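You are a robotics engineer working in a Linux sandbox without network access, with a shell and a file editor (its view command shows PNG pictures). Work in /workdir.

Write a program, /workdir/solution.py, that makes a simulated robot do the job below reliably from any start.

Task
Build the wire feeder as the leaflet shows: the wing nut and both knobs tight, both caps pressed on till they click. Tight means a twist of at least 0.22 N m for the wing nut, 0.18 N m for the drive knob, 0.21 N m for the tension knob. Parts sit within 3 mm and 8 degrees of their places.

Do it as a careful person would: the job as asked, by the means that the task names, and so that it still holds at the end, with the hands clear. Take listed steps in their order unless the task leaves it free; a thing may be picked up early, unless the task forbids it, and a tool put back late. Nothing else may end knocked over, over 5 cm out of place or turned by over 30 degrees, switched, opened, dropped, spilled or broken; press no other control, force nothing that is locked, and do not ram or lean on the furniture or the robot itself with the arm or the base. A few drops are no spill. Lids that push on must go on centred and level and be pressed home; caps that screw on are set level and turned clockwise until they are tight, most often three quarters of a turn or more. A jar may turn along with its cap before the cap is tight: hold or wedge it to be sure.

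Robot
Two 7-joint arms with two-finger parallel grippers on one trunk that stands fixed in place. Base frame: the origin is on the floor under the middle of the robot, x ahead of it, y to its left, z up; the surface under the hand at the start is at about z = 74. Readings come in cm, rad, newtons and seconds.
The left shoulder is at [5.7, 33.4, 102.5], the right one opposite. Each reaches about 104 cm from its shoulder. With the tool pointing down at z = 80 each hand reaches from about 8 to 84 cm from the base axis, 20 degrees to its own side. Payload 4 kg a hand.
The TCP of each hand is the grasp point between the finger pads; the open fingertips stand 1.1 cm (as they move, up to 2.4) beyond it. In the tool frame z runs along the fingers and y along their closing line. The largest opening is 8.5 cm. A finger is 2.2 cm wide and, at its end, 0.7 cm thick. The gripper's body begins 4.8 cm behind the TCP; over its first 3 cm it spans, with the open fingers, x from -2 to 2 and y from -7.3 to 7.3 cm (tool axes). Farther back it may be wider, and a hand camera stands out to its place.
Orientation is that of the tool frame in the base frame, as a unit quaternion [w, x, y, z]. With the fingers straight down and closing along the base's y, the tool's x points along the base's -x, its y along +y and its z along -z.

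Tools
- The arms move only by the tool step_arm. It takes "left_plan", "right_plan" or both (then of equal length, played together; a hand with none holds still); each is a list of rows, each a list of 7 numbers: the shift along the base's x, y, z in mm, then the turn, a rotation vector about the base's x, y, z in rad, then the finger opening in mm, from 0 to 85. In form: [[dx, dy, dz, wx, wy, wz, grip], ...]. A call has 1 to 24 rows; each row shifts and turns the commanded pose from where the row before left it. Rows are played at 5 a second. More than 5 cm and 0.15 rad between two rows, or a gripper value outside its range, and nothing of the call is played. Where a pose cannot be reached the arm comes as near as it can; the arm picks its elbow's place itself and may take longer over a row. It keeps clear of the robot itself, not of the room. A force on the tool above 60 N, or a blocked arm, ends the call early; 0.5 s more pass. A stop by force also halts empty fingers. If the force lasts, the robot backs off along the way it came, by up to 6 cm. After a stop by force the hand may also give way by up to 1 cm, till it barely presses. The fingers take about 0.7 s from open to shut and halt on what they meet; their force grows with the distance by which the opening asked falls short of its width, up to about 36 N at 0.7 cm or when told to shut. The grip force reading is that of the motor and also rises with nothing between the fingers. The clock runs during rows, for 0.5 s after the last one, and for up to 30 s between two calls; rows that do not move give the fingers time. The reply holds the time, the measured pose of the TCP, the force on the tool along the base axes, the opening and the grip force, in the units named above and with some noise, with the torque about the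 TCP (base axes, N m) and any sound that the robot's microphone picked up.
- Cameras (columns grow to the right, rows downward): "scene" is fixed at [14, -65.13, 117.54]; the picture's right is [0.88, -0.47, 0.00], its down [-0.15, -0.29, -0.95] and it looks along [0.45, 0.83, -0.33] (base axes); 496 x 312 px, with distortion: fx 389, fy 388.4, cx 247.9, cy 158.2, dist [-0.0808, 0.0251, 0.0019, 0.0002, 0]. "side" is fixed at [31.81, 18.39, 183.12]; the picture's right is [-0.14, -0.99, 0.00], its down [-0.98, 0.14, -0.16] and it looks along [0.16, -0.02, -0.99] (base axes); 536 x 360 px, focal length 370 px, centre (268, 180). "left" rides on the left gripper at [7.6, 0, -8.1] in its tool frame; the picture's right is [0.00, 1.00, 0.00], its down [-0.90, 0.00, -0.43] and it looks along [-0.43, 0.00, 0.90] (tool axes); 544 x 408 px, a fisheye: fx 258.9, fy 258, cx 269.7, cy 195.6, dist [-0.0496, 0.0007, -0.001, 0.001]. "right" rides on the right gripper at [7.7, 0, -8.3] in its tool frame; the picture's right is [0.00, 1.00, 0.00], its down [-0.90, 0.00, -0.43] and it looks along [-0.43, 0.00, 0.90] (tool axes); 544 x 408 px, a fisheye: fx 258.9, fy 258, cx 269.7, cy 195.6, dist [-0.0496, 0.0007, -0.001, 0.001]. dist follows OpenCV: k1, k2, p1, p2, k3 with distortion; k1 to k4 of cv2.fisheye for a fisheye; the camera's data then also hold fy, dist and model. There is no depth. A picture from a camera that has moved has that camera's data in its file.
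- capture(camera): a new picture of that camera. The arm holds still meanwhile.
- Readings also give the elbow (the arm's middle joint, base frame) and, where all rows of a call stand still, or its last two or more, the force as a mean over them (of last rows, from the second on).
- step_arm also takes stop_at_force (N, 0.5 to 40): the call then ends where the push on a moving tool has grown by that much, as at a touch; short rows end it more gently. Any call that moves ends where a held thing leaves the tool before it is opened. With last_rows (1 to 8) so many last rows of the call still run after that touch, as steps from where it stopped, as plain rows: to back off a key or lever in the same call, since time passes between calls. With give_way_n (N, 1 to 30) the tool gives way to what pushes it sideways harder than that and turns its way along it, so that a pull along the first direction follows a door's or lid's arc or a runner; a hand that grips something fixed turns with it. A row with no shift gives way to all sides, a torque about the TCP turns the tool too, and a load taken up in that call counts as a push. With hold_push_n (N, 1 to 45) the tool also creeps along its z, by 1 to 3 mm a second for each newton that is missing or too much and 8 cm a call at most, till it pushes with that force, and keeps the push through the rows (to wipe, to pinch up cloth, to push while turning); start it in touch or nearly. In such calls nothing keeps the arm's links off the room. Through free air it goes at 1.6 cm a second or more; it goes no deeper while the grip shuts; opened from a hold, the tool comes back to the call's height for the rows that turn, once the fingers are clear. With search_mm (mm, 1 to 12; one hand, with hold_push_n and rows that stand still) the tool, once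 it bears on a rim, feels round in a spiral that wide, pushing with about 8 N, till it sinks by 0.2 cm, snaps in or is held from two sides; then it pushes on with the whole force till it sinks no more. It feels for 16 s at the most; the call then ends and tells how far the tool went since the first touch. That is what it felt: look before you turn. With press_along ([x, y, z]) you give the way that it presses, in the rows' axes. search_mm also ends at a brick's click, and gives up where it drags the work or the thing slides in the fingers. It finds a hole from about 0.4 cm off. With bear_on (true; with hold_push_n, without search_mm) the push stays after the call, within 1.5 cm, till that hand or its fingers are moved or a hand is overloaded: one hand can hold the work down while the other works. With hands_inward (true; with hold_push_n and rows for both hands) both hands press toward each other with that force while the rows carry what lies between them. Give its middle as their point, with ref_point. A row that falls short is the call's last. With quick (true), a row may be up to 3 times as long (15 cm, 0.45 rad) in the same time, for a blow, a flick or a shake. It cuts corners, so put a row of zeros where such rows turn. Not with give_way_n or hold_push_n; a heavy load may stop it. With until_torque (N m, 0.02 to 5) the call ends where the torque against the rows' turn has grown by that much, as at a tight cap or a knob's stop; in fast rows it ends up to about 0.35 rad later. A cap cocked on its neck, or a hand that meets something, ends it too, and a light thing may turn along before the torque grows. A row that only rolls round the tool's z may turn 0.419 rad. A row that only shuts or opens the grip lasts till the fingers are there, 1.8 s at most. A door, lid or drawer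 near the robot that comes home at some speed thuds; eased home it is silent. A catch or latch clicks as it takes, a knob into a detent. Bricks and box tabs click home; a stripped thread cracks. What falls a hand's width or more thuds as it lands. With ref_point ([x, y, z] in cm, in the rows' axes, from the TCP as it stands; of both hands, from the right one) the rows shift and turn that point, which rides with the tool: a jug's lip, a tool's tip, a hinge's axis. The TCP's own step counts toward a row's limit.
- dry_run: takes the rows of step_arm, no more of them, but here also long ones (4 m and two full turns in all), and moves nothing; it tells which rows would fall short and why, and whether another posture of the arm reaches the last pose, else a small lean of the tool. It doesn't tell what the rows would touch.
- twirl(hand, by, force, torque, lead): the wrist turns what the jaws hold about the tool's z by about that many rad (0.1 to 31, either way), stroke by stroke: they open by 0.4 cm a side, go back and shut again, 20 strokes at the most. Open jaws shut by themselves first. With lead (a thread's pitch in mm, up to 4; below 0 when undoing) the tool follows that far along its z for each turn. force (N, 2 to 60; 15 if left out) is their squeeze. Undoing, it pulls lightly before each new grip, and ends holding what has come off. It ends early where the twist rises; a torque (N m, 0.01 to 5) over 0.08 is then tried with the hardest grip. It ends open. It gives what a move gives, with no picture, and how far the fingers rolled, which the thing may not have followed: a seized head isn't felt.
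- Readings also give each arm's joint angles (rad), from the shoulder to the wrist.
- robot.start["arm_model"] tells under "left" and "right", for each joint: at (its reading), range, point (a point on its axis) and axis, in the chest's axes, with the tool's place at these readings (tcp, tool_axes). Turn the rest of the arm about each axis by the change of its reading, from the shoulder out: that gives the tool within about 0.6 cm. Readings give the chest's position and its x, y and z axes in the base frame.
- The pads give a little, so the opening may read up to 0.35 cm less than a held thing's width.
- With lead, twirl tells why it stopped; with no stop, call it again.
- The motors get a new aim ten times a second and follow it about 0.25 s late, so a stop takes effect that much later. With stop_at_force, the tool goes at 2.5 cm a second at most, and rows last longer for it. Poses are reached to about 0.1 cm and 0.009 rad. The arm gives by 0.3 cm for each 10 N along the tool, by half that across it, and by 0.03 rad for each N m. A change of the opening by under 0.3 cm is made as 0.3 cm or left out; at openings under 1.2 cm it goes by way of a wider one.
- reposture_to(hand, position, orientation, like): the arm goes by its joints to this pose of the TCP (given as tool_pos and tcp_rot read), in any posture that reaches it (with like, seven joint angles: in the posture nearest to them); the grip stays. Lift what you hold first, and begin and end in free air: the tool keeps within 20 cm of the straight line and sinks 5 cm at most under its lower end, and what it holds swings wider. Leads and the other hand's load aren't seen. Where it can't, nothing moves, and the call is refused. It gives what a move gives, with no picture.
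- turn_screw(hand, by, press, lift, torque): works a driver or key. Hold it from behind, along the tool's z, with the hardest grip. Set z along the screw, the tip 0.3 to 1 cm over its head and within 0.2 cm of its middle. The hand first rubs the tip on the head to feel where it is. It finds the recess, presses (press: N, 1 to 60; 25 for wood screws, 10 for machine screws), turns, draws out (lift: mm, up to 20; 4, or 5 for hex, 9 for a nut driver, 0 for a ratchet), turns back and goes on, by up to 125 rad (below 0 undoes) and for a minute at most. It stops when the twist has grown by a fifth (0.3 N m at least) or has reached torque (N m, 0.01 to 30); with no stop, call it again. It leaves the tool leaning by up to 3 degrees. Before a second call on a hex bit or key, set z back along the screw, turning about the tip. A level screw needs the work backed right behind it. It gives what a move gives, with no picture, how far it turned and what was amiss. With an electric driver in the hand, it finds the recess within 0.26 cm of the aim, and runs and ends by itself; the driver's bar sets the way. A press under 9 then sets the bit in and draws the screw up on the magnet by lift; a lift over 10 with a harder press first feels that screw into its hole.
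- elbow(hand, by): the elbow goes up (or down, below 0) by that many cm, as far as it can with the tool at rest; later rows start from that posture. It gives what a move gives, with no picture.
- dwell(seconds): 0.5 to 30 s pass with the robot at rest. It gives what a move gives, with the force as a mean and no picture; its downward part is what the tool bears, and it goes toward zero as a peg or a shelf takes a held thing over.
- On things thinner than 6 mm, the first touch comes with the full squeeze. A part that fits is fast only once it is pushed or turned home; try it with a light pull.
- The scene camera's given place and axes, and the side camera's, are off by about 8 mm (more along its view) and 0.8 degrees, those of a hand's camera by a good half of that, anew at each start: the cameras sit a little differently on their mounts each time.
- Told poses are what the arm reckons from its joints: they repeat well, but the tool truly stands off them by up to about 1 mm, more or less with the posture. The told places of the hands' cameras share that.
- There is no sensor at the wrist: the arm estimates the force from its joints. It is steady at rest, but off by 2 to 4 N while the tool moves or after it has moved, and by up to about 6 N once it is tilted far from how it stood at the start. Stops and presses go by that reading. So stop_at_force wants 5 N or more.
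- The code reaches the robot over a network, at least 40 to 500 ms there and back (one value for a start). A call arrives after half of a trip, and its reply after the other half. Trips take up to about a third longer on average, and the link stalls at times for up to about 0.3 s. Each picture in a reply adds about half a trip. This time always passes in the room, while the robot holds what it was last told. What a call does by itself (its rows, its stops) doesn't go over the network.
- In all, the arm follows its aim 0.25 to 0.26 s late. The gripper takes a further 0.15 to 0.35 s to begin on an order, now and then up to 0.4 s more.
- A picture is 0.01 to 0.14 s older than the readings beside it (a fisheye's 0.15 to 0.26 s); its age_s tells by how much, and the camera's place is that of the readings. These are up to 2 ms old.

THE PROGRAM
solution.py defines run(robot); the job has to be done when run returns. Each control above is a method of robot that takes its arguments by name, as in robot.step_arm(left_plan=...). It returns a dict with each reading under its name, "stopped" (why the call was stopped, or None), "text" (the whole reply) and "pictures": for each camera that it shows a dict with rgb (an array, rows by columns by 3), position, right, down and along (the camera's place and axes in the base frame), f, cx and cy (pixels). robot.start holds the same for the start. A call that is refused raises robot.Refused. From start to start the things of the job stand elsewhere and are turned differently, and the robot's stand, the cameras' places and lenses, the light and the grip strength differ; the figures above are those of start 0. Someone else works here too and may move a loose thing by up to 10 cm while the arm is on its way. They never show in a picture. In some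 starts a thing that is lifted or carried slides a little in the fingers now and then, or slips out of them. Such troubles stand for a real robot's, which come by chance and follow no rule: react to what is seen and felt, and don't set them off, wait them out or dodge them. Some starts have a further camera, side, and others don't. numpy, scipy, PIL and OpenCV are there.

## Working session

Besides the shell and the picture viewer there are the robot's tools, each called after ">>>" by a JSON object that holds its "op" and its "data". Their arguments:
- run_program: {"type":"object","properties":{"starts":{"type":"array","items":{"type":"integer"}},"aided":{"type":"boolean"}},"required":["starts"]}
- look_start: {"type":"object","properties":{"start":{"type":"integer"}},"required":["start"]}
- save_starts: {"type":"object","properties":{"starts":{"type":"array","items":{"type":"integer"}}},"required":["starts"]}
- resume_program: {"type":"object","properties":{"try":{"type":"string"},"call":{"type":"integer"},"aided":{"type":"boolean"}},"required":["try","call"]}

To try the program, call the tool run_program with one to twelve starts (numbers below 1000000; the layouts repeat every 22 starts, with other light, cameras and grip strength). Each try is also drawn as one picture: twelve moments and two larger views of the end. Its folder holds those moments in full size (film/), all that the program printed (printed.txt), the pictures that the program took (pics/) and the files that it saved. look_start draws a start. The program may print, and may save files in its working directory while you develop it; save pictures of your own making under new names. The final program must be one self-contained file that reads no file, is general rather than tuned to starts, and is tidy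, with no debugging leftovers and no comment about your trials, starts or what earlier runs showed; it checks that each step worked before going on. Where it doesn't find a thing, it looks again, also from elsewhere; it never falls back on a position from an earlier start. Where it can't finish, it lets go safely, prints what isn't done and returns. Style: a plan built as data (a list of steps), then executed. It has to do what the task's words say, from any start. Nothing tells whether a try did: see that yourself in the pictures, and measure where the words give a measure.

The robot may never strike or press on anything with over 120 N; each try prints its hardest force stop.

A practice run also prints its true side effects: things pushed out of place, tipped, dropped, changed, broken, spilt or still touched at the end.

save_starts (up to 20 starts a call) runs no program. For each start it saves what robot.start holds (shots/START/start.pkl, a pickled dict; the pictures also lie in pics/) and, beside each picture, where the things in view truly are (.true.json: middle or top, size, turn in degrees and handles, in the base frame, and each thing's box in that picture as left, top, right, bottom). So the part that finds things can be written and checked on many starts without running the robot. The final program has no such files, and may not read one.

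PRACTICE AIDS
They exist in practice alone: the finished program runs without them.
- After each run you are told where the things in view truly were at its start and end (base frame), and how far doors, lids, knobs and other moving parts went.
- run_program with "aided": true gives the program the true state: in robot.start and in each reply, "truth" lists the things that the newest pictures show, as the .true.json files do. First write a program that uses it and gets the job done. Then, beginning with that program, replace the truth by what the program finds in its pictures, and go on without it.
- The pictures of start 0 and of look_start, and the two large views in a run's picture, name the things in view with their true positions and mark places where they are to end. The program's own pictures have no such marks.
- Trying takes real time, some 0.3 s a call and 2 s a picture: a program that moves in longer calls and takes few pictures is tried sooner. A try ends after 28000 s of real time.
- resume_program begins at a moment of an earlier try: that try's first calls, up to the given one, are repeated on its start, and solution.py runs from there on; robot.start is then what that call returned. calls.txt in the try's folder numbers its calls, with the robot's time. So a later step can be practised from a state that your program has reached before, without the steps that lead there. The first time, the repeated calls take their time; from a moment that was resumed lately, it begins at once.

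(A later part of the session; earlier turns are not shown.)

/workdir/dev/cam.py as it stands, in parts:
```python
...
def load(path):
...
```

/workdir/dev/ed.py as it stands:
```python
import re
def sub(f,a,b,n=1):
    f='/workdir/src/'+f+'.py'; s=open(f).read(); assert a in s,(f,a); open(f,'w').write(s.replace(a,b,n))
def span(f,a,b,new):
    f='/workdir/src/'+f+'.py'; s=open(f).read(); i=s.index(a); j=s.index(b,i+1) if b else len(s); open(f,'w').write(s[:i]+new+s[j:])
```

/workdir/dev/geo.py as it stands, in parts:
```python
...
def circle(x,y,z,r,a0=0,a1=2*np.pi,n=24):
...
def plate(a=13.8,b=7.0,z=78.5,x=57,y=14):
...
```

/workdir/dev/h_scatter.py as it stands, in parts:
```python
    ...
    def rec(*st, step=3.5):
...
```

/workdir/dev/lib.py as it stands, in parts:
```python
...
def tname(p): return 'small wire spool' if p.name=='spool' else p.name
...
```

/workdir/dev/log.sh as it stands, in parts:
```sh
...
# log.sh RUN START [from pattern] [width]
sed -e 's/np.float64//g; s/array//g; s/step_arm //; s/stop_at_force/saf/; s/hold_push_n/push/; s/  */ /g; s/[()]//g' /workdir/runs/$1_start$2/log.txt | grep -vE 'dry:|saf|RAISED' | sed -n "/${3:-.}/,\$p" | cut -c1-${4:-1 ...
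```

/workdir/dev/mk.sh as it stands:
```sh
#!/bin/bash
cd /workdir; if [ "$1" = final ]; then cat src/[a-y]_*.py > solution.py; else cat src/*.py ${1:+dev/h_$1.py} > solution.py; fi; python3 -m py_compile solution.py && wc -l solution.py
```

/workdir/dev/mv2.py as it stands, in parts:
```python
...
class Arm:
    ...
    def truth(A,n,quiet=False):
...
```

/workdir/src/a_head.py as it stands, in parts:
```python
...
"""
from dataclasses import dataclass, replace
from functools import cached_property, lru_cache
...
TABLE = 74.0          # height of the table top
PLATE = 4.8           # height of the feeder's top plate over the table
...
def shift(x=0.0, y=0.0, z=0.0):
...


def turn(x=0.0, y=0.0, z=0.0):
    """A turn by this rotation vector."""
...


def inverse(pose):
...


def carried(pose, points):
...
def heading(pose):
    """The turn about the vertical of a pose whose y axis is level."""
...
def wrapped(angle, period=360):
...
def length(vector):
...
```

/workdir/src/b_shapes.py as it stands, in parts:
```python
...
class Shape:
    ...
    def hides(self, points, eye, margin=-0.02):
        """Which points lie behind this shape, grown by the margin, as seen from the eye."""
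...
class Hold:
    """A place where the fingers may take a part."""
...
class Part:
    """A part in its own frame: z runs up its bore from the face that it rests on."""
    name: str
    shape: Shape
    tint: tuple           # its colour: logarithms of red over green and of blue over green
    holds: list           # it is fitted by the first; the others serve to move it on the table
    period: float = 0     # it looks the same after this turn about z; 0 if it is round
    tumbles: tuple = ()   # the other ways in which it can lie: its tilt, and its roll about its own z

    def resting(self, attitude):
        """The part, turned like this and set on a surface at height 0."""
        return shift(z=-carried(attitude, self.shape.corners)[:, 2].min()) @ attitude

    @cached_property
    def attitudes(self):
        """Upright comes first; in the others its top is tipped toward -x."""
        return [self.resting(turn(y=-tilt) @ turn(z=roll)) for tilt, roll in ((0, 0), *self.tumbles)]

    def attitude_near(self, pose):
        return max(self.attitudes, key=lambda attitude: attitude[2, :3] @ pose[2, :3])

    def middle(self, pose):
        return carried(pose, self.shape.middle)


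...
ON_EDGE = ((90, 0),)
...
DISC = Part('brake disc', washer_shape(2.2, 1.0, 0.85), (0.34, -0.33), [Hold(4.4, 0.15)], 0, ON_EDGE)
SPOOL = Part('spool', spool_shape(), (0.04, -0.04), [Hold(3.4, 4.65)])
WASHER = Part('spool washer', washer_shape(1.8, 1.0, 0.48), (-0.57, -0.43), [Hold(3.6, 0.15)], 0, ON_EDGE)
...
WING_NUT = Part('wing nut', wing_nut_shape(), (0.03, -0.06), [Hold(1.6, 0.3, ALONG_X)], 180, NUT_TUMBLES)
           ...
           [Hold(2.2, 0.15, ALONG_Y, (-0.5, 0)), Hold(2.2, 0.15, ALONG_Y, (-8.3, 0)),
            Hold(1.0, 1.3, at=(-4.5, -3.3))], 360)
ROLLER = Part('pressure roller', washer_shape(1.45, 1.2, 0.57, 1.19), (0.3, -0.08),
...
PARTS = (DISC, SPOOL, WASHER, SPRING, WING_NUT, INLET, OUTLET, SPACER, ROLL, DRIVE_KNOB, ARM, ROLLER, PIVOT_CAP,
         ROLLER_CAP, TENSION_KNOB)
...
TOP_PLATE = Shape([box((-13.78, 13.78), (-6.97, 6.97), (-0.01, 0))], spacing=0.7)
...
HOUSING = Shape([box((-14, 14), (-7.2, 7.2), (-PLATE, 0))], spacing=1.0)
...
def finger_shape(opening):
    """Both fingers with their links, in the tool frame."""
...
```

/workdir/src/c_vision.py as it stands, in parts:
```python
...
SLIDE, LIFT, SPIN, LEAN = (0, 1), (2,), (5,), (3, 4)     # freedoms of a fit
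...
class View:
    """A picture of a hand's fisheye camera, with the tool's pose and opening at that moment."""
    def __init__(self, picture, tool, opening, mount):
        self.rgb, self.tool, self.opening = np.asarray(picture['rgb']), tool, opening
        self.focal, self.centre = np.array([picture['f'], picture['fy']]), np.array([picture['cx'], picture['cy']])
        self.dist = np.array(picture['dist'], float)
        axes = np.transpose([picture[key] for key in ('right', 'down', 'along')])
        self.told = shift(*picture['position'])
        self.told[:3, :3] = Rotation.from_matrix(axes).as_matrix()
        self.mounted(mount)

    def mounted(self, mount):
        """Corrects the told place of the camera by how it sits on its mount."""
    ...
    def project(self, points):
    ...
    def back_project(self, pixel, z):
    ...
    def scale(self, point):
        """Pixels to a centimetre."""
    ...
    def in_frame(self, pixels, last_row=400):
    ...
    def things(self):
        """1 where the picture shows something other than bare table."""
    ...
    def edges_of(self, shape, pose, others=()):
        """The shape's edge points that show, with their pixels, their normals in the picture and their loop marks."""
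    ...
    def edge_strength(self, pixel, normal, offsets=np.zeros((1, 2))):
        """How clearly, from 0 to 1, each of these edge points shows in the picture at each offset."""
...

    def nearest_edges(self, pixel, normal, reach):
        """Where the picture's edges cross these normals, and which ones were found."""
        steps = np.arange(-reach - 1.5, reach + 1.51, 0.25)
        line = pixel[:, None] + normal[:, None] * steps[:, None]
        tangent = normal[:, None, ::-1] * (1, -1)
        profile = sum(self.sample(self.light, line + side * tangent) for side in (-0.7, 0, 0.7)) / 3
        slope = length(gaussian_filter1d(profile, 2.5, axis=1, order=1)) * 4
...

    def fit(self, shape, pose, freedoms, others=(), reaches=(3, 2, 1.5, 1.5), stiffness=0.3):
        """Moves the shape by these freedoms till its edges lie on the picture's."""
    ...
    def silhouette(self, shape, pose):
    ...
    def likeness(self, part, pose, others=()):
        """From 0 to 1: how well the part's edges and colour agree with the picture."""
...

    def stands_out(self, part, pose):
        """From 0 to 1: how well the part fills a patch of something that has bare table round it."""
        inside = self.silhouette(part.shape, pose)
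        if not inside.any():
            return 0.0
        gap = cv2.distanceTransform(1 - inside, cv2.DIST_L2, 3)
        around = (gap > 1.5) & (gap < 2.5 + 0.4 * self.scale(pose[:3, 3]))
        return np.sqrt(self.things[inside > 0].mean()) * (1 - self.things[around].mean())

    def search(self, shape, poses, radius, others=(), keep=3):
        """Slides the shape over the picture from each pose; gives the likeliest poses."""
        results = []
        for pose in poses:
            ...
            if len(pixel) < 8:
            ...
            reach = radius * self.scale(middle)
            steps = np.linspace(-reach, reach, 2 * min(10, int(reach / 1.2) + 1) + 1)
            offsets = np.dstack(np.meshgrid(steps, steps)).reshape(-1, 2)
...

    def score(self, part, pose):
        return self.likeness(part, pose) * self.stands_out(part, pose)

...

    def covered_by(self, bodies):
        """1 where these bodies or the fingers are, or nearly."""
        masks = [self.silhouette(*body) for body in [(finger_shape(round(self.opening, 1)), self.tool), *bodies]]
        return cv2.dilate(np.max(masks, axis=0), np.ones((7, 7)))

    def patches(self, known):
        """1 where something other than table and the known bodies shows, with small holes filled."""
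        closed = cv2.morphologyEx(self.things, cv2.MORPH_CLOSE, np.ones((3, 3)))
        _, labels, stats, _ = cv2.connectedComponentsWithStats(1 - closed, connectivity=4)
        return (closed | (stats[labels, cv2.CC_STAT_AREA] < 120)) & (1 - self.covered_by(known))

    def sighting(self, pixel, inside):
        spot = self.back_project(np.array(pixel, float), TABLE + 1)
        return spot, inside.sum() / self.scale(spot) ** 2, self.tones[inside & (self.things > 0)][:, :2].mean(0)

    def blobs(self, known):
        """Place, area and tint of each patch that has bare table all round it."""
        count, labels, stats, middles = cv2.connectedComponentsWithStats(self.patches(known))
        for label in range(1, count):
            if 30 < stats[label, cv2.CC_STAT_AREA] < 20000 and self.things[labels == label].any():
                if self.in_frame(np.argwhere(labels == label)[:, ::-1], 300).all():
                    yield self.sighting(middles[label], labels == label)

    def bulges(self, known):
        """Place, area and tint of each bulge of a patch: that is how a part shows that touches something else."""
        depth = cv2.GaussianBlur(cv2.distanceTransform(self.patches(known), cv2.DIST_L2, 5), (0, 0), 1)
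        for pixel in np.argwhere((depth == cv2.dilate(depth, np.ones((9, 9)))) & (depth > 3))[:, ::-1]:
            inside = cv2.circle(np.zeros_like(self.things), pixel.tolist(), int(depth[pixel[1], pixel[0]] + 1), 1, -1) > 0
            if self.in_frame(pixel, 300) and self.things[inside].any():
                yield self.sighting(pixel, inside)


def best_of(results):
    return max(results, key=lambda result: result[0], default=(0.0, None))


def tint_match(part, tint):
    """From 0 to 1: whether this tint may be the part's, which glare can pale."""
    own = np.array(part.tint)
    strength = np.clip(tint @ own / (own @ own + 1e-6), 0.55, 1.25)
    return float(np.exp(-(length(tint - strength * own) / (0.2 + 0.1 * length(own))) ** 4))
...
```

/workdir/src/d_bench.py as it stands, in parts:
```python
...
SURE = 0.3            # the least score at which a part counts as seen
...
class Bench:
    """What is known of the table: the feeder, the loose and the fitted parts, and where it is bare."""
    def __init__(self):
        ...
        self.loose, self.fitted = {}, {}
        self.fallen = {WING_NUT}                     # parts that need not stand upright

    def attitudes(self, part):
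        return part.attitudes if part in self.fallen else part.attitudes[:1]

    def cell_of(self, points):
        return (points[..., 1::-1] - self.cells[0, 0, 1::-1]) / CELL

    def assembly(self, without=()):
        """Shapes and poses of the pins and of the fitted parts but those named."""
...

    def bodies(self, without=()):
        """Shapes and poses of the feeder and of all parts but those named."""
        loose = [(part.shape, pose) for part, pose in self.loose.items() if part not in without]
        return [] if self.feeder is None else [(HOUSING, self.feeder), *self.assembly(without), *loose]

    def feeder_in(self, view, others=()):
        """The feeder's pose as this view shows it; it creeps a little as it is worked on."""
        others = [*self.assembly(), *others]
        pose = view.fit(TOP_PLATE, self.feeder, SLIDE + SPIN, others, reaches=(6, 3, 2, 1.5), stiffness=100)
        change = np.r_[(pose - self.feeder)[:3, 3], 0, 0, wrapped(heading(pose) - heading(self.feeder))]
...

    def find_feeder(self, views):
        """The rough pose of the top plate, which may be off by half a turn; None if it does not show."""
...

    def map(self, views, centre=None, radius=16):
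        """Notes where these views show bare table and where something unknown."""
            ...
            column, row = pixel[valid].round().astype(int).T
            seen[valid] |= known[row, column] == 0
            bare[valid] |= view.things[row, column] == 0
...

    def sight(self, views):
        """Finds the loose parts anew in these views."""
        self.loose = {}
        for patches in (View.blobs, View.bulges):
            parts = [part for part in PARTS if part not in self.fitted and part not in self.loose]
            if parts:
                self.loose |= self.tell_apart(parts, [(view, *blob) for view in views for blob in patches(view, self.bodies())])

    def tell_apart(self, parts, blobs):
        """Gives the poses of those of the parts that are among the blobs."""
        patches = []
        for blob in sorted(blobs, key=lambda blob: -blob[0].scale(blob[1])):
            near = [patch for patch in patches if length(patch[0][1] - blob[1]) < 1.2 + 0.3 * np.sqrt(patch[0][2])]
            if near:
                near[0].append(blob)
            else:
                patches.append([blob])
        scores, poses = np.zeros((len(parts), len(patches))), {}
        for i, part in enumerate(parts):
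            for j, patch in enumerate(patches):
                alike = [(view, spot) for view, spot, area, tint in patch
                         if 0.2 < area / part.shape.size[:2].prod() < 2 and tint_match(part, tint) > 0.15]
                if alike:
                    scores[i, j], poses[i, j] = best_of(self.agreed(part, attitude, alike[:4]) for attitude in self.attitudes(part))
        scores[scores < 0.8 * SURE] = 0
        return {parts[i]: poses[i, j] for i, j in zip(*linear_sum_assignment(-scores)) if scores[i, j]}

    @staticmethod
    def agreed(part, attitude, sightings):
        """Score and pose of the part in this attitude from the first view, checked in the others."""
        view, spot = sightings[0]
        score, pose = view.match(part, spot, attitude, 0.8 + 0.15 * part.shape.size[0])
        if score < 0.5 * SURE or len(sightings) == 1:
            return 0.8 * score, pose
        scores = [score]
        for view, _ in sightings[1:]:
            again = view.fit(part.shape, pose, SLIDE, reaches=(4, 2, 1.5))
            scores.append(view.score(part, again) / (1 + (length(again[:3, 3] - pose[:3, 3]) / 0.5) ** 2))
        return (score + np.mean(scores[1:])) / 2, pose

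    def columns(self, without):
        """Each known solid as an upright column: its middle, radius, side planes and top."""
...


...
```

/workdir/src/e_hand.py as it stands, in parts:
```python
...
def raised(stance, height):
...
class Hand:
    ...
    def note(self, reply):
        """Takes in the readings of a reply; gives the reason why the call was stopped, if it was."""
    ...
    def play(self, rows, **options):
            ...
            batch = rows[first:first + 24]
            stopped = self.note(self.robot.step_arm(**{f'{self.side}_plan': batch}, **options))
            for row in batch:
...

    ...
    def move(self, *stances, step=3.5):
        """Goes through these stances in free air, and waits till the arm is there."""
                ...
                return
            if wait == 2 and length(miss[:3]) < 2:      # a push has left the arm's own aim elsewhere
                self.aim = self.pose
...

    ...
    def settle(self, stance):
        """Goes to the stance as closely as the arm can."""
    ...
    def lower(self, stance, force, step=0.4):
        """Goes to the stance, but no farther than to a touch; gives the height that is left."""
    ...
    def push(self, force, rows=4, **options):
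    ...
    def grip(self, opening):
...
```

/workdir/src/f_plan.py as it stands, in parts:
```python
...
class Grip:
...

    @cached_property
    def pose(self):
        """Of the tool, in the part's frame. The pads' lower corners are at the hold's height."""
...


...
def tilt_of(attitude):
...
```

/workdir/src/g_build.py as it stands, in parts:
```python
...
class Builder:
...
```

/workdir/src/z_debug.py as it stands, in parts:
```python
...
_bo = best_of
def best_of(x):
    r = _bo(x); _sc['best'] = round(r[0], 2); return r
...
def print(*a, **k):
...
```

View /workdir/pics/sheet.png

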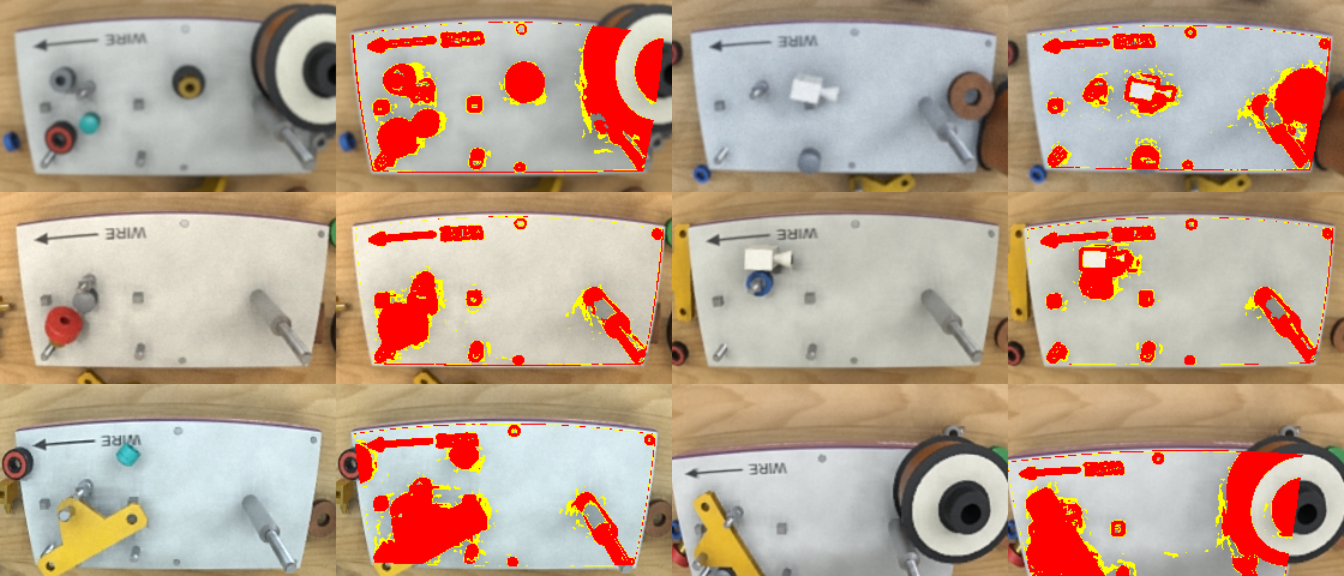

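```bash
cd /workdir; for r in 025_start1 025_start16 027_start2 027_start3 027_start0; do echo $r; sed -n '/PIVOT CAP/,/ROLLER CAP/p' runs/$r/log.txt | sed -e 's/np.float64//g; s/array//g; s/step_arm //; s/  */ /g; s/[(){}]//g' | grep -E 'heard|push|pressed|on_pin|inserted' | cut -d' ' -f3- | cut -c1-150; done
```

```text
025_start1
#563 'hold_push_n': 8, 'press_along': [0, 0, -1], 'search_mm': 4 [61.55, 11.46, 82.72] F [-0.6, 0.0, -0.1] Tz 0.12 w 2.0 STOP the left tool went since
#564 inserted [-0.16 0.13 0.1 -0.04 -0. ]
#565  [61.56, 11.44, 82.7] F [-0.5, -0.2, -0.4] Tz 0.13 w 2.67 heard: snap
#568 on_pin 0.67 [61.85, 11.31, 80.85], -90 [-0.04 -0.01 0. 0.02] TRUE [61.8, 11.3, 80.7] yaw 115.0 tilt 0
#572 'hold_push_n': 15 [61.89, 11.27, 83.97] F [-5.0, 2.4, 14.9] Tz 0.0 w 0.0 
#577 pressed left [ 61.83 11.34 88.7 134.97 0.24]
#578 on_pin 0.69 [61.84, 11.37, 80.85], -90 [-0.03 0.06 0. 0.01] TRUE [61.8, 11.3, 80.7] yaw 115.0 tilt 0
025_start16
'stop_at_force': 7 [71.5, 6.12, 82.58] F [1.0, 0.3, 2.7] Tz 0.02 w 1.96 STOP heard: snap
inserted [-0.15 0.08 0.01 0.19 0.16]
on_pin 0.72 [71.82, 6.34, 80.69], -90 [-0.02 0.1 0. -0.15] TRUE [71.7, 6.2, 80.6] yaw -118.0 tilt 0
'hold_push_n': 15, 'press_along': [0, 0, -1] [71.56, 6.35, 83.83] F [-3.9, 1.9, 14.9] Tz 0.29 w 0.0 
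pressed left [ 71.59 6.35 88.87 165.01 -10.06]
on_pin 0.68 [71.83, 6.32, 80.69], -90 [-0. 0.03 0. -0.09] TRUE [71.7, 6.2, 80.6] yaw -118.0 tilt 0
027_start2
'stop_at_force': 7 [66.62, 11.28, 82.63] F [-0.8, -0.3, -11.1] Tz 0.28 w 1.95 STOP heard: snap
inserted [-0.11 0.01 0.06 -0.17 0.19]
on_pin 0.64 [66.76, 11.06, 80.69], -90 [-0.04 0.05 0. -0.04] TRUE [66.8, 11.2, 80.6] yaw -55.0 tilt 0
'hold_push_n': 15 [66.81, 11.02, 83.76] F [-5.1, -0.5, 15.1] Tz 0.18 w 0.0 
pressed left [ 66.77 11.1 88.7 134.72 -0. ]
on_pin 0.65 [66.73, 11.06, 80.69], -90 [-0.05 0.03 0. -0.02] TRUE [66.8, 11.2, 80.6] yaw -55.0 tilt 0
027_start3
'stop_at_force': 7 [61.91, -8.87, 82.51] F [-1.5, -0.6, 2.0] Tz -0.05 w 2.0 STOP heard: snap
inserted [-0.14 0.12 -0.01 0.33 0. ]
on_pin 0.62 [61.97, -8.94, 80.58], -90 [-0.05 0.04 0. -0.01] TRUE [61.8, -8.8, 80.6] yaw 73.0 tilt 0
'hold_push_n': 15 [62.04, -8.99, 83.74] F [-4.5, -2.7, 14.9] Tz 0.01 w 0.0 
pressed right [ 61.98 -8.97 88.76 -135.08 0.32]
on_pin 0.6 [61.99, -9. , 80.73], -90 [-0.01 -0.04 0. 0.09] TRUE [61.8, -8.8, 80.6] yaw 73.0 tilt 0
027_start0
'hold_push_n': 8, 'search_mm': 4 [61.69, 11.32, 82.43] F [2.0, 1.1, 1.9] Tz -0.01 w 1.96 STOP the left tool went since the first touch: [-0.24, 0.13, 
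inserted [-0.23 0.09 -0.08 -0.06 -0.13]
on_pin 0.66 [61.95, 11.29, 80.94], -90 [ 0.03 -0. 0. -0.03] TRUE [61.8, 11.2, 80.6] yaw -57.0 tilt 0
'hold_push_n': 15 [61.99, 11.28, 83.75] F [-4.1, 3.7, 15.5] Tz 0.03 w 0.0 
pressed left [ 61.92 11.29 88.81 134.97 0.23]
on_pin 0.64 [61.89, 11.36, 80.79], -90 [-0.04 0.07 0. -0.05] TRUE [61.8, 11.2, 80.6] yaw -57.0 tilt 0
```

```bash
cd /workdir; cat > dev/h_x.py <<'E'

def _run(robot):
    b = Builder(robot); h = b.hands[0]
    def tr(w):
        t = [t for t in robot.capture(camera='left')['truth'] if t['name'] == 'pivot cap']; print(w, h.stance, t and (t[0]['centre'], t[0]['foot_top_z'], t[0]['tilt']))
    top = np.array([61.85, 11.3, 83.9, 135, 0]); tr('before')
    h.grip(3.2); h.move(raised(top, 2)); g = raised(top, -1.3); h.lower(g, 7); h.grip(0); print(h.width)
    for i in range(4):
        r = robot.step_arm(left_plan=[[0, 0, 1, 0, 0, 0, 0]] + [[0] * 7] * 2); print(r['left_tool_pos'], r['left_ft_force'], r['text'].split('\n')[-1][:80])
        if r['left_ft_force'][2] < -5: break
    h.note(r); h.aim = h.pose; h.grip(3.2); h.move(raised(top, 4)); tr('pulled')
    h.grip(0); h.settle(raised(top, 1)); h.lower(raised(top, -.3), 7, .3)
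    for f in (15, 30): h.push(f); print(f, h.stance, h.clicked)
    h.move(raised(top, 5)); h.grip(3); tr('pressed')
E
dev/mk.sh x; sed -n 576,580p runs/025_start1/calls.txt
```

```text
1721 solution.py
576 991.7 s step_arm
577 993.0 s step_arm
578 993.1 s capture
579 993.7 s dry_run
580 997.9 s step_arm
```

>>> {"op": "resume_program", "data": {"try": "025_start1", "call": 578, "aided": true}}

```text
start 1: the program crashed; ended at 1022 s after 24 calls; force stops 0; side effects: none; picture: runs/029_start1/film.png
truly, at the start (base frame, cm): brake disc middle [41.9, 21.1, 74.5], turned -82.0 degrees; small wire spool middle [47.1, 37.3, 76.9], turned 94.0 degrees; spool washer middle [65.7, 34.5, 74.5], turned 71.0 degrees; brake spring middle [73.5, 26.1, 75.0], turned 54.0 degrees; inlet guide middle [51.5, -8.5, 75.3], turned -65.0 degrees; outlet guide middle [60.7, -8.9, 75.3], turned -53.0 degrees; shaft spacer middle [68.6, -7.7, 74.5], turned 46.0 degrees; drive roll middle [69.7, 14.7, 74.6], turned -80.0 degrees; pressure arm middle [77.5, -20.0, 75.5], turned 3.0 degrees; pressure roller middle [39.7, -5.0, 74.6], turned 17.0 degrees; wing nut middle [45.6, 9.9, 74.8], turned -156.0 degrees; drive knob middle [41.8, 0.6, 75.4], turned -66.0 degrees; roller cap middle [45.2, -14.8, 74.7], turned 12.0 degrees; pivot cap middle [71.4, 2.5, 74.8], turned 114.0 degrees; tension knob middle [66.4, -13.1, 75.5], turned 163.0 degrees; short tube middle [54.3, -23.7, 75.2], turned 0.0 degrees
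truly, at the end (base frame, cm): brake disc middle [57.0, 21.5, 79.3], turned -101.0 degrees; small wire spool middle [57.0, 21.5, 82.7], turned 73.0 degrees; spool washer middle [57.0, 21.6, 86.1], turned 62.0 degrees; brake spring middle [56.9, 21.7, 87.6], turned 60.0 degrees; inlet guide middle [57.0, 11.9, 80.1], turned -90.0 degrees; outlet guide middle [57.0, 1.9, 80.1], turned -90.0 degrees; shaft spacer middle [55.5, 7.0, 79.3], turned 59.0 degrees; drive roll middle [55.5, 7.0, 80.4], turned 175.0 degrees; pressure arm middle [60.2, 6.9, 80.3], turned -90.0 degrees; pressure roller middle [58.6, 7.1, 80.4], turned 57.0 degrees; wing nut middle [57.0, 21.5, 89.6], turned 86.0 degrees; drive knob middle [55.5, 7.0, 82.4], turned -143.0 degrees; roller cap middle [45.2, -14.8, 74.7], turned 12.0 degrees; pivot cap middle [61.8, 11.3, 80.7], turned 111.0 degrees; tension knob middle [66.4, -13.1, 75.5], turned 163.0 degrees; feeder base middle [57.0, 14.0, 82.0], turned -90.0 degrees
before [ 61.83  11.32  88.7  134.97   0.28] ([61.8, 11.3, 80.7], [80.0, 81.5], 0)
1.95
[61.85, 11.29, 82.56] [0.8, 0.6, -2.3] chest axes: [[1.0, 0.0, -0.0001], [0.0, 1.0, 0.0], [0.0001, 0.0, 1.0]]
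[61.85, 11.29, 82.56] [1.0, 0.8, -5.5] chest axes: [[1.0, 0.0, -0.0002], [0.0, 1.0, 0.0], [0.0002, 0.0, 1.0]]
pulled [ 61.84  11.34  88.08 135.08  -0.12] ([61.8, 11.3, 80.7], [80.0, 81.5], 0)
15 [ 61.88  11.31  83.97 134.97  -0.21] False
30 [ 61.9   11.31  83.95 134.97  -0.27] False
Traceback (most recent call last):
  File "solution.py", line 1704, in run
    try: _run(_Robot(robot))
         ~~~~^^^^^^^^^^^^^^^
  File "solution.py", line 1721, in _run
    h.move(raised(top, 5)); h.grip(3); tr('pressed')
    ~~~~~~^^^^^^^^^^^^^^^^
  File "solution.py", line 1662, in _m
    try: _move(h, *s, **k)
         ~~~~~^^^^^^^^^^^^
  File "solution.py", line 908, in move
    raise Trouble(f'the {self.side} hand did not get to its place')
<run_path>.Trouble: the left hand did not get to its place
```

```bash
cd /workdir; tail -12 runs/029_start1/all.txt | sed 's/  */ /g' | cut -c1-230; grep 'MOVE FAILED' runs/029_start1/log.txt; ls src dev/h_*; wc -l src/*
```

```text
1009.2 #13 step_arm {} [ 0.07 -0.28 -31.26 -0. 0. -0. ] 3 [61.91, 11.27, 85.0] F [-0.4, 0.9, -0.6] T [-0.36, 0.03, 0.02] w 0.0 31.3
1010.0 #14 step_arm {} [-0.18 0.09 -0.3 -0. -0. 0. ] 1 [61.9, 11.26, 84.92] F [-1.5, 0.9, 0.0] T [-0.32, -0.21, 0.08] w 0.0 31.1
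1011.6 #15 step_arm {'stop_at_force': 7} [ -0.15 0.12 -13.06 -0. -0. 0. ] 5 [61.88, 11.3, 83.98] F [-2.1, -0.1, 4.7] T [0.02, 0.0, 0.0] w 0.0 31.6
1012.9 #16 step_arm {'hold_push_n': 15} [0. 0. 0. 0. 0. 0.] 4 [61.88, 11.31, 83.97] F [-4.6, 1.6, 14.1] T [0.02, 0.03, -0.04] w 0.0 31.5
1014.3 #17 step_arm {'hold_push_n': 30} [0. 0. 0. 0. 0. 0.] 4 [61.9, 11.31, 83.95] F [-10.6, 3.9, 30.5] T [0.09, 0.2, -0.04] w 0.0 32.1
1015.3 #18 step_arm {} [-0.5 -0.1 49.5 0. 0.01 0. ] 2 [61.79, 11.37, 86.76] F [-0.6, 1.4, -2.8] T [-0.35, -0.24, -0.12] w 0.0 30.9
1016.4 #19 step_arm {} [0. 0. 0. 0. 0. 0.] 3 [61.83, 11.32, 86.8] F [-0.1, 0.3, -0.7] T [-0.22, -0.08, -0.13] w 0.0 30.1
1017.6 #20 step_arm {} [0. 0. 0. 0. 0. 0.] 3 [61.84, 11.32, 86.81] F [-0.1, 0.3, -0.7] T [-0.22, -0.08, -0.14] w 0.0 31.2
1018.8 #21 step_arm {} [0. 0. 0. 0. 0. 0.] 3 [61.84, 11.32, 86.81] F [-0.1, 0.4, -0.7] T [-0.23, -0.08, -0.14] w 0.0 31.0
1019.9 #22 step_arm {} [0. 0. 0. 0. 0. 0.] 3 [61.84, 11.32, 86.81] F [-0.1, 0.4, -0.8] T [-0.23, -0.07, -0.13] w 0.0 31.0
1021.1 #23 step_arm {} [0. 0. 0. 0. 0. 0.] 3 [61.84, 11.32, 86.81] F [0.0, 0.3, -0.8] T [-0.22, -0.07, -0.13] w 0.0 31.7
1022.2 #24 step_arm {} [0. 0. 0. 0. 0. 0.] 3 [61.84, 11.32, 86.81] F [-0.1, 0.3, -0.7] T [-0.22, -0.07, -0.13] w 0.0 31.1
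1022.2 #24   MOVE FAILED [ 61.85  11.3   88.9  135.     0.  ] at [ 61.84  11.32  86.81 134.97   0.02]
dev/h_scatter.py
dev/h_x.py

src:
a_head.py
b_shapes.py
c_vision.py
d_bench.py
e_hand.py
f_plan.py
g_build.py
z_debug.py
   62 src/a_head.py
  262 src/b_shapes.py
  284 src/c_vision.py
  169 src/d_bench.py
  204 src/e_hand.py
  242 src/f_plan.py
  377 src/g_build.py
  107 src/z_debug.py
 1707 total
```

```bash
cd /workdir; cat > /tmp/t.py <<'E'
exec(open('/workdir/dev/lib.py').read())
for r in ('025_start1/','025_start16/','027_start0/','027_start2/','027_start3/'):
    D=pickle.load(open('/workdir/runs/'+r+'views.pkl','rb'))
    for n in ('pivot cap','roller cap'):
        o=[(t['centre'],t['foot_top_z'],t['tilt']) for d in D if d['tag']=='on_pin' and d['part']==n for t in d['truth'] if t['name']==n]
        print(r,n,o[:1],o[-1:])
E
python3 /tmp/t.py; for r in 025_start1 025_start16 027_start2 027_start3; do sed -n '/ROLLER CAP/,/TENSION/p' runs/$r/log.txt | sed -e 's/np.float64//g; s/array//g; s/step_arm //; s/  */ /g; s/[(){}]//g' | grep -E 'heard|push' | cut -d' ' -f2- | sed -E 's/the (left|right) tool went.*(heard.*)/\2/' | cut -c1-150; done; grep -E ' #56[0-5] ' runs/025_start1/all.txt | sed 's/  */ /g' | cut -c1-420
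```

```text
025_start1/ pivot cap [([61.8, 11.3, 80.7], [80.0, 81.5], 0)] [([61.8, 11.3, 80.7], [80.0, 81.5], 0)]
025_start1/ roller cap [([58.5, 7.1, 81.8], [81.0, 82.5], 0)] [([58.5, 7.1, 81.8], [81.0, 82.5], 0)]
025_start16/ pivot cap [([71.7, 6.2, 80.6], [79.8, 81.4], 0)] [([71.7, 6.2, 80.6], [79.8, 81.4], 0)]
025_start16/ roller cap [([68.5, 2.1, 81.8], [81.0, 82.5], 0)] [([68.5, 2.0, 81.8], [81.0, 82.5], 0)]
027_start0/ pivot cap [([61.8, 11.2, 80.6], [79.8, 81.4], 0)] [([61.8, 11.2, 80.6], [79.8, 81.4], 0)]
027_start0/ roller cap [] []
027_start2/ pivot cap [([66.8, 11.2, 80.6], [79.8, 81.4], 0)] [([66.8, 11.2, 80.6], [79.8, 81.4], 0)]
027_start2/ roller cap [([63.7, 7.0, 81.9], [81.1, 82.6], 0)] [([63.6, 7.0, 81.8], [81.0, 82.5], 0)]
027_start3/ pivot cap [([61.8, -8.8, 80.6], [79.8, 81.4], 0)] [([61.8, -8.8, 80.6], [79.8, 81.4], 0)]
027_start3/ roller cap [([58.6, -13.0, 81.9], [81.1, 82.6], 0)] [([58.6, -13.0, 81.8], [81.0, 82.5], 0)]
#594 'hold_push_n': 8, 'search_mm': 4 [58.5, 7.17, 83.63] F [0.4, 0.4, -0.5] Tz 0.05 w 1.68 STOP heard: snap stopped in row 2 left hand: it sank and b
#603 'hold_push_n': 15 [58.5, 7.15, 84.92] F [-4.7, 3.7, 14.9] Tz 0.01 w 0.0 
#796 'stop_at_force': 7 [68.41, 2.11, 83.61] F [0.9, 0.1, 2.0] Tz 0.11 w 1.67 STOP heard: snap
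#806 'hold_push_n': 15 [68.54, 2.2, 84.83] F [-3.2, 2.0, 14.5] Tz 0.09 w 0.0 
#637 'hold_push_n': 15 [63.44, 6.87, 84.83] F [-4.6, 2.8, 13.7] Tz 0.14 w 0.0 heard: snap
#765 'hold_push_n': 15 [58.7, -13.09, 84.84] F [-5.3, -3.1, 14.0] Tz -0.03 w 0.0 heard: snap
 967.6 #560 step_arm {} [ 0.42 -0.51 -3.13 0. -0. -0. ] 1 [61.69, 11.27, 83.83] F [-1.4, 1.4, -1.6] T [-0.3, -0.2, 0.12] w 2.0 42.2
 969.1 #561 step_arm {'stop_at_force': 7} [ 0.1 0.11 -14.54 0. -0. -0. ] 5 [61.75, 11.25, 83.46] F [-0.2, 0.2, -0.2] T [-0.13, 0.07, 0.13] w 2.0 41.4
 970.4 #562 step_arm {'stop_at_force': 7} [ -0.26 0.56 -10.94 0. -0. -0. ] 4 [61.73, 11.26, 83.46] F [-1.0, 1.2, -0.5] T [-0.19, -0.14, 0.13] w 2.0 42.2
 975.8 #563 step_arm {'hold_push_n': 8, 'press_along': [0, 0, -1], 'search_mm': 4} [0. 0. 0. 0. 0. 0.] 2 [61.55, 11.46, 82.72] F [-0.6, 0.0, -0.1] T [-0.14, -0.05, 0.12] w 2.0 41.6 the left tool went since the first touch: [-0.19, 0.22, -0.73] stopped in row 2 (left hand): it sank and bears again, or is held from two sides; the commanded pose is now the measured one
 977.1 #564 step_arm {'stop_at_force': 7} [ 0. 0. -3.54 0.01 0.01 -0. ] 2 [61.56, 11.44, 82.72] F [-0.8, -0.2, 0.4] T [-0.11, -0.21, 0.13] w 2.0 42.1
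 978.3 #565 step_arm {} [0. 0. 0. 0. 0. 0.] 1 [61.56, 11.44, 82.7] F [-0.5, -0.2, -0.4] T [-0.11, -0.2, 0.13] w 2.67 0.1 heard: snap
```

```bash
cd /workdir; cp -r src /tmp/src_027; cat > /tmp/e.py <<'E'
exec(open('dev/ed.py').read())
# ---------------- shapes
span('b_shapes','    @cached_property\n    def attitudes','    def middle(self, pose)','''    def tipped(self, tilt, roll):
        """The part at rest with its top tipped toward -x."""
        return self.resting(turn(y=-tilt) @ turn(z=roll))

    @cached_property
    def attitudes(self):
        """The ways in which it can lie on a level surface; upright comes first."""
        return [self.tipped(*tumble) for tumble in ((0, 0), *self.tumbles)]

    @cached_property
    def leanings(self):
        """The ways in which it can lean or lie on other things."""
        tilts = range(30, max(tilt for tilt, _ in self.tumbles), 30)
        leans = [(tilt, roll) for roll in range(0, self.period or 1, 90) for tilt in tilts
                 if all(length(np.subtract(tumble, (tilt, roll))) > 12 for tumble in self.tumbles)]
        return [self.tipped(*lean) for lean in leans] + [shift(z=height) for height in (0.8, 1.6, 2.4)]

    def attitude_near(self, pose):
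        return max(self.attitudes, key=lambda attitude: attitude[2, :3] @ pose[2, :3])

    def attitude_of(self, pose):
        """How the part lies at this pose, whatever its place and heading."""
        x, y = pose[:2, 2]
        yaw = heading(pose) if np.hypot(x, y) < 0.1 else np.degrees(np.arctan2(-y, -x))
        return self.resting(turn(z=-yaw) @ shift(*-pose[:3, 3]) @ pose)

    def foot(self, pose):
        return carried(pose, self.shape.corners)[:, 2].min()

''')
sub('b_shapes',"    period: float = 0     # it looks the same after this turn about z; 0 if it is round\n    tumbles: tuple = ()   #","    period: int           # it looks the same after this turn about z; 0 if it is round\n    tumbles: tuple        #")
sub('b_shapes',"[Hold(3.4, 4.65)])","[Hold(3.4, 4.65)], 0, ON_EDGE)")
sub('b_shapes',"at=(-4.5, -3.3))], 360)","at=(-4.5, -3.3))], 360, ((90, 90), (158, 90)))")
sub('b_shapes',"return shift(z=-carried(attitude, self.shape.corners)[:, 2].min()) @ attitude","return shift(z=-self.foot(attitude)) @ attitude")
# ---------------- vision
sub('c_vision',"        self.mounted(mount)\n","        self.bodies, self.plate, self.covered, self.foreign = (), None, None, None\n        self.mounted(mount)\n")
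span('c_vision','    def stands_out','    def search','''    def stands_out(self, part, pose):
        """From 0 to 1: how well the part fills a patch of something foreign that has bare ground round it."""
        inside = self.silhouette(part.shape, pose) > 0
        if not inside.any():
            return 0.0
        gap = cv2.distanceTransform(1 - inside.astype(np.uint8), cv2.DIST_L2, 3)
        around = (gap > 1.5) & (gap < 2.5 + 0.4 * self.scale(pose[:3, 3]))
        filled, crowded = (self.foreign[area].sum() / max((~self.covered[area]).sum(), 0.5 * area.sum(), 1)
                           for area in (inside, around))
        return np.sqrt(filled) * (1 - crowded)

''')
sub('c_vision',"2 * min(10, int(reach / 1.2) + 1) + 1","2 * min(13, int(reach / 1.2) + 1) + 1")
span('c_vision','    def score(self','def best_of','''    def covered_by(self, bodies):
        """Where these bodies or the fingers are, or nearly."""
        masks = [self.silhouette(*body) for body in [(finger_shape(round(self.opening, 1)), self.tool), *bodies]]
        return cv2.dilate(np.max(masks, axis=0), np.ones((7, 7))) > 0

    def among(self, feeder, bodies):
        """Tells the view where the feeder and the known bodies are. Whatever else shows on the table or on the
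        top plate is foreign."""
        self.bodies = [(HOUSING, feeder), *bodies]
        self.plate = cv2.erode(self.silhouette(TOP_PLATE, feeder), np.ones((5, 5))) > 0
        self.covered = self.covered_by(bodies) | self.covered_by(self.bodies[:1]) & ~self.plate
        self.foreign = (self.things > 0) & ~self.covered
        free = self.plate & ~self.covered
        if free.any():
            tones = self.tones - np.median(self.tones[free], axis=0)
            marked = (length(tones[..., :2]) > 0.1) | (abs(tones[..., 2]) > 0.35)
            marked |= np.hypot(*map(length, self.slopes)) > 0.03
            self.foreign[free] = without_holes(marked & self.plate, 4 * self.scale(feeder[:3, 3]) ** 2)[free]
        return self

    def screens(self, part, pose, radius=0.0):
        """The known bodies that may hide some of the part, if it is within the radius of this pose."""
        sight, reach = np.array([part.middle(pose), self.eye]), part.shape.size[0] / 2 + radius
        taller = [(shape, place, carried(inverse(place), sight)) for shape, place in self.bodies
                  if carried(place, shape.corners)[:, 2].max() > part.foot(pose) + 0.3]
        return [(shape, place) for shape, place, (middle, eye) in taller if shape.hides(middle[None], eye, reach)[0]]

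    def score(self, part, pose):
        return self.likeness(part, pose, self.screens(part, pose)) * self.stands_out(part, pose)

    def match(self, part, spot, attitude, radius):
        """The best score and pose for the part lying near the spot in this attitude, turned any way."""
        period = part.period if abs(attitude[2, 2]) > 0.99 else 360
        level = shift(z=ground_under(spot)) @ attitude
        spot = self.back_project(self.project(spot), part.middle(level)[2])
        poses = [turn(z=yaw) @ level for yaw in np.arange(0, period or 1, min(15, 80 / part.shape.size[0]))]
        poses = [shift(*spot - part.middle(pose)) @ pose for pose in poses]
        others = self.screens(part, poses[0], radius)
        fits = [self.fit(part.shape, pose, SLIDE + SPIN if period else SLIDE, others)
                for pose in self.search(part.shape, poses, radius, others)]
        return best_of((self.score(part, pose), pose) for pose in fits)

    def patches(self):
        return (without_holes(self.foreign, 120) & ~self.covered).astype(np.uint8)

    def sighting(self, pixel, inside):
        """The view, and the place, area and tint of the patch that it shows at this pixel."""
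        spot = self.back_project(np.array(pixel, float), TABLE + 1 + PLATE * self.plate[int(pixel[1]), int(pixel[0])])
        return self, spot, inside.sum() / self.scale(spot) ** 2, self.tones[inside & self.foreign][:, :2].mean(0)

    def blobs(self):
        """A sighting of each patch that has bare ground all round it."""
        count, labels, stats, middles = cv2.connectedComponentsWithStats(self.patches())
        for label in range(1, count):
            if 30 < stats[label, cv2.CC_STAT_AREA] < 20000 and self.foreign[labels == label].any():
                if self.in_frame(np.argwhere(labels == label)[:, ::-1], 300).all():
                    yield self.sighting(middles[label], labels == label)

    def bulges(self):
        """A sighting of each bulge of a patch: that is how a part shows that touches something else."""
        depth = cv2.GaussianBlur(cv2.distanceTransform(self.patches(), cv2.DIST_L2, 5), (0, 0), 1)
        for row, column in np.argwhere((depth == cv2.dilate(depth, np.ones((9, 9)))) & (depth > 3)).tolist():
            inside = cv2.circle(np.zeros_like(self.things), (column, row), int(depth[row, column] + 1), 1, -1) > 0
            if self.in_frame(np.array([column, row]), 300) and self.foreign[inside].any():
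                yield self.sighting((column, row), inside)


def without_holes(mask, area):
    """The mask with its cracks closed and its holes up to this area filled."""
    closed = cv2.morphologyEx(mask.astype(np.uint8), cv2.MORPH_CLOSE, np.ones((3, 3)))
    _, labels, stats, _ = cv2.connectedComponentsWithStats(1 - closed, connectivity=4)
    return (closed > 0) | (stats[labels, cv2.CC_STAT_AREA] < area)


def ground_under(point):
    return TABLE + PLATE * (point[2] > TABLE + PLATE + 0.3)


''')
# ---------------- bench
sub('d_bench',"        self.fallen = {WING_NUT}                     # parts that need not stand upright\n","""        self.doubts = Counter()                      # 1 for a part that may have tumbled, 2 if it may be anywhere
        self.misses = []                             # parts, and places where a close look did not find them
""")
sub('a_head',"from dataclasses","from collections import Counter\nfrom dataclasses")
span('d_bench','    def attitudes(self','    def cell_of','''    def attitudes(self, part):
        """The ways in which the part may lie, each with a weight. The wing nut is the one that comes lying down."""
        level = part.attitudes if self.doubts[part] or part is WING_NUT else part.attitudes[:1]
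        return [(1.0, attitude) for attitude in level] + [(0.8, lean) for lean in part.leanings if self.doubts[part] > 1]

''')
span('d_bench','    def bodies(self','    def feeder_in','''    def bodies(self, without=()):
        """Shapes and poses of the housing, the pins and all parts but those named."""
        loose = [(part.shape, pose) for part, pose in self.loose.items() if part not in without]
        return [] if self.feeder is None else [(HOUSING, self.feeder), *self.assembly(without), *loose]

    def explain(self, view, without=()):
        return view.among(self.feeder, self.bodies(without)[1:])

''')
sub('d_bench','    def map(self','''    def follow_feeder(self, views):
        """Finds the feeder again, wherever it has been pushed."""
        rough, found = self.find_feeder(views), []
        if rough is not None and abs(wrapped(heading(rough) - heading(self.feeder))) > 90:
            rough = rough @ turn(z=180)
        for pose in [self.feeder] if rough is None else [self.feeder, shift(z=(self.feeder - rough)[2, 3]) @ rough]:
            for view in 2 * views:
                pose = view.fit(TOP_PLATE, pose, SLIDE + SPIN, self.assembly(), reaches=(6, 3, 2), stiffness=3000)
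            found.append((sum(view.support(TOP_PLATE, pose) for view in views), pose))
        self.feeder = best_of(found)[1]

    def map(self''')
sub('d_bench',"seen[valid] |= known[row, column] == 0","seen[valid] |= ~known[row, column]")
span('d_bench','    def sight(self','    def columns','''    def sight(self, views):
        """Finds the loose parts anew in these views; those that may be anywhere come last."""
        self.loose = {}
        for doubt, kinds in ((1, [View.blobs]), (1, [View.bulges]), (np.inf, [View.blobs, View.bulges])):
            parts = [part for part in PARTS if self.doubts[part] <= doubt and part not in self.fitted | self.loose]
            if doubt > 1:
                parts = [part for part in parts if self.doubts[part] > 1]
            if parts:
                views = [self.explain(view) for view in views]
                self.loose |= self.tell_apart(parts, [found for view in views for kind in kinds for found in kind(view)])

    def tell_apart(self, parts, sightings):
        """Gives the poses of those of the parts that are among the sightings."""
        patches = []
        for sighting in sorted(sightings, key=lambda sighting: -sighting[0].scale(sighting[1])):
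            near = [patch for patch in patches if length(patch[0][1] - sighting[1]) < 1.2 + 0.3 * np.sqrt(patch[0][2])]
            if near:
                near[0].append(sighting)
            else:
                patches.append([sighting])
        results = [[self.recognise(part, patch) for patch in patches] for part in parts]
        scores = np.array([[score * (score > 0.8 * SURE) for score, _ in row] for row in results])
        return {parts[i]: results[i][j][1] for i, j in zip(*linear_sum_assignment(-scores)) if scores[i, j]}

    def recognise(self, part, patch):
        """The best score and pose for the part as the thing that these sightings show."""
        least = 0.08 if self.doubts[part] > 1 else 0.2
        alike = {view: spot for view, spot, area, tint in patch[::-1]
                 if least < area / part.shape.size[:2].prod() < 2 and tint_match(part, tint) > 0.15}
        if not alike or ground_under(patch[0][1]) > TABLE and not self.doubts[part]:
            return 0.0, None
        sightings = list(alike.items())[::-1][:4]
        trust = 0.7 ** sum(other is part and length((spot - patch[0][1])[:2]) < 2 for other, spot in self.misses)
        results = [(weight, *self.agreed(part, attitude, sightings)) for weight, attitude in self.attitudes(part)]
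        return best_of((trust * weight * score, pose) for weight, score, pose in results)

    @staticmethod
    def agreed(part, attitude, sightings):
        """Score and pose of the part in this attitude from the first view, checked in the others."""
        view, spot = sightings[0]
        score, pose = view.match(part, spot, attitude, 0.8 + 0.15 * part.shape.size[0])
        if score < 0.5 * SURE or len(sightings) == 1:
            return 0.8 * score, pose
        scores = []
        for view, _ in sightings[1:]:
            again = view.fit(part.shape, pose, SLIDE, view.screens(part, pose), reaches=(4, 2, 1.5))
            scores.append(view.score(part, again) / (1 + (length(again[:3, 3] - pose[:3, 3]) / 0.5) ** 2))
        return (score + np.mean(scores)) / 2, pose

''')
sub('c_vision','    def nearest_edges','''    def support(self, shape, pose):
        """How much of the shape's edges the picture shows."""
        _, pixel, normal, _ = self.edges_of(shape, pose)
        return self.edge_strength(pixel, normal).sum() if len(pixel) else 0.0

    def nearest_edges''')
sub('e_hand',"if wait == 2 and length(miss[:3]) < 2: ","if wait == 2 and length(miss[:3]) < 4: ")
E
python3 /tmp/e.py; cat > dev/t_find.py <<'E'
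exec(open('/workdir/dev/lib.py').read())
# every scattered part as the one that is missing: first round (level 1), then everything (level 2)
run=sys.argv[1]; D=views(run,tag='tour'); M={d['side']:d['mount'] for d in D}; T=pickle.load(open(glob.glob(f'/workdir/runs/{run}*/truth.pkl')[0],'rb'))
V=[d['v'].mounted(M[d['side']]) for d in D[-36:]]; B=Bench(); B.feeder=D[-1]['feeder']; F0=B.feeder
t0=time.time(); B.follow_feeder(V[:12]); print(run,'feeder',(B.feeder-F0)[:3,3],round(heading(B.feeder)-heading(F0),2),'%.1fs'%(time.time()-t0))
def err(p,P):
    t=T[tname(p)]; return length(p.middle(P)-t['centre']), min(abs(tilt_of(P)-t['tilt']),abs(180-tilt_of(P)-t['tilt']) if p.tumbles==ON_EDGE else 999)
for p in PARTS: B.doubts[p]=1
t0=time.time(); B.sight(V[:12]); print('  level 1 %.0fs'%(time.time()-t0))
good={p:P for p,P in B.loose.items() if err(p,P)[0]<.7 and err(p,P)[1]<20}; first=dict(B.loose)
for p in PARTS:
    if p in good: continue
    B.loose=dict(good); B.doubts[p]=2; t0=time.time(); sc=[]; rec=B.recognise
    def r2(q,patch): x=rec(q,patch); sc.append(x); return x
    B.recognise=r2; VV=[B.explain(v) for v in V]
    r=B.tell_apart([p],[f for v in VV for k in (View.blobs,View.bulges) for f in k(v)]); del B.recognise
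    t=T[tname(p)]; tr=max([s for s,P in sc if P is not None and err(p,P)[0]<1.5],default=0); fa=max([s for s,P in sc if P is not None and err(p,P)[0]>=1.5],default=0)
    print('  ',p.name,'tilt',t['tilt'],'foot %.1f'%(t['foot_top_z'][0]-74),'| 1:',p in first and np.round(err(p,first[p]),1),'| 2:',p in r and np.round(err(p,r[p]),1),'true %.2f false %.2f'%(tr,fa),'%.0fs'%(time.time()-t0),sum(P is not None for s,P in sc),flush=True)
E
(timeout 560 python3 dev/t_find.py 028_start5 > /tmp/a.txt 2>&1 &  timeout 560 python3 dev/t_find.py 028_start9 > /tmp/b.txt 2>&1; wait); cat /tmp/a.txt /tmp/b.txt
```

```text
028_start5 feeder [-0.01  0.01  0.  ] -0.08 1.2s
  level 1 82s
   spool tilt 0 foot 4.8 | 1: [ 4. 90.] | 2: [0.1 0. ] true 0.50 false 0.29 84s 65
   wing nut tilt 0 foot 4.8 | 1: [58.2 90. ] | 2: [13.8 30. ] true 0.34 false 0.36 219s 86
028_start9 feeder [ 0.07 -0.04  0.  ] 0.84 1.1s
  level 1 59s
   shaft spacer tilt 0 foot 0.0 | 1: [27.4  0. ] | 2: [0.2 0. ] true 0.69 false 0.29 23s 60
   pressure arm tilt 11 foot 5.3 | 1: False | 2: [ 0.2 11. ] true 0.37 false 0.24 113s 13
   pressure roller tilt 0 foot 4.8 | 1: [46.  0.] | 2: [0.1 0. ] true 0.62 false 0.33 29s 62
```

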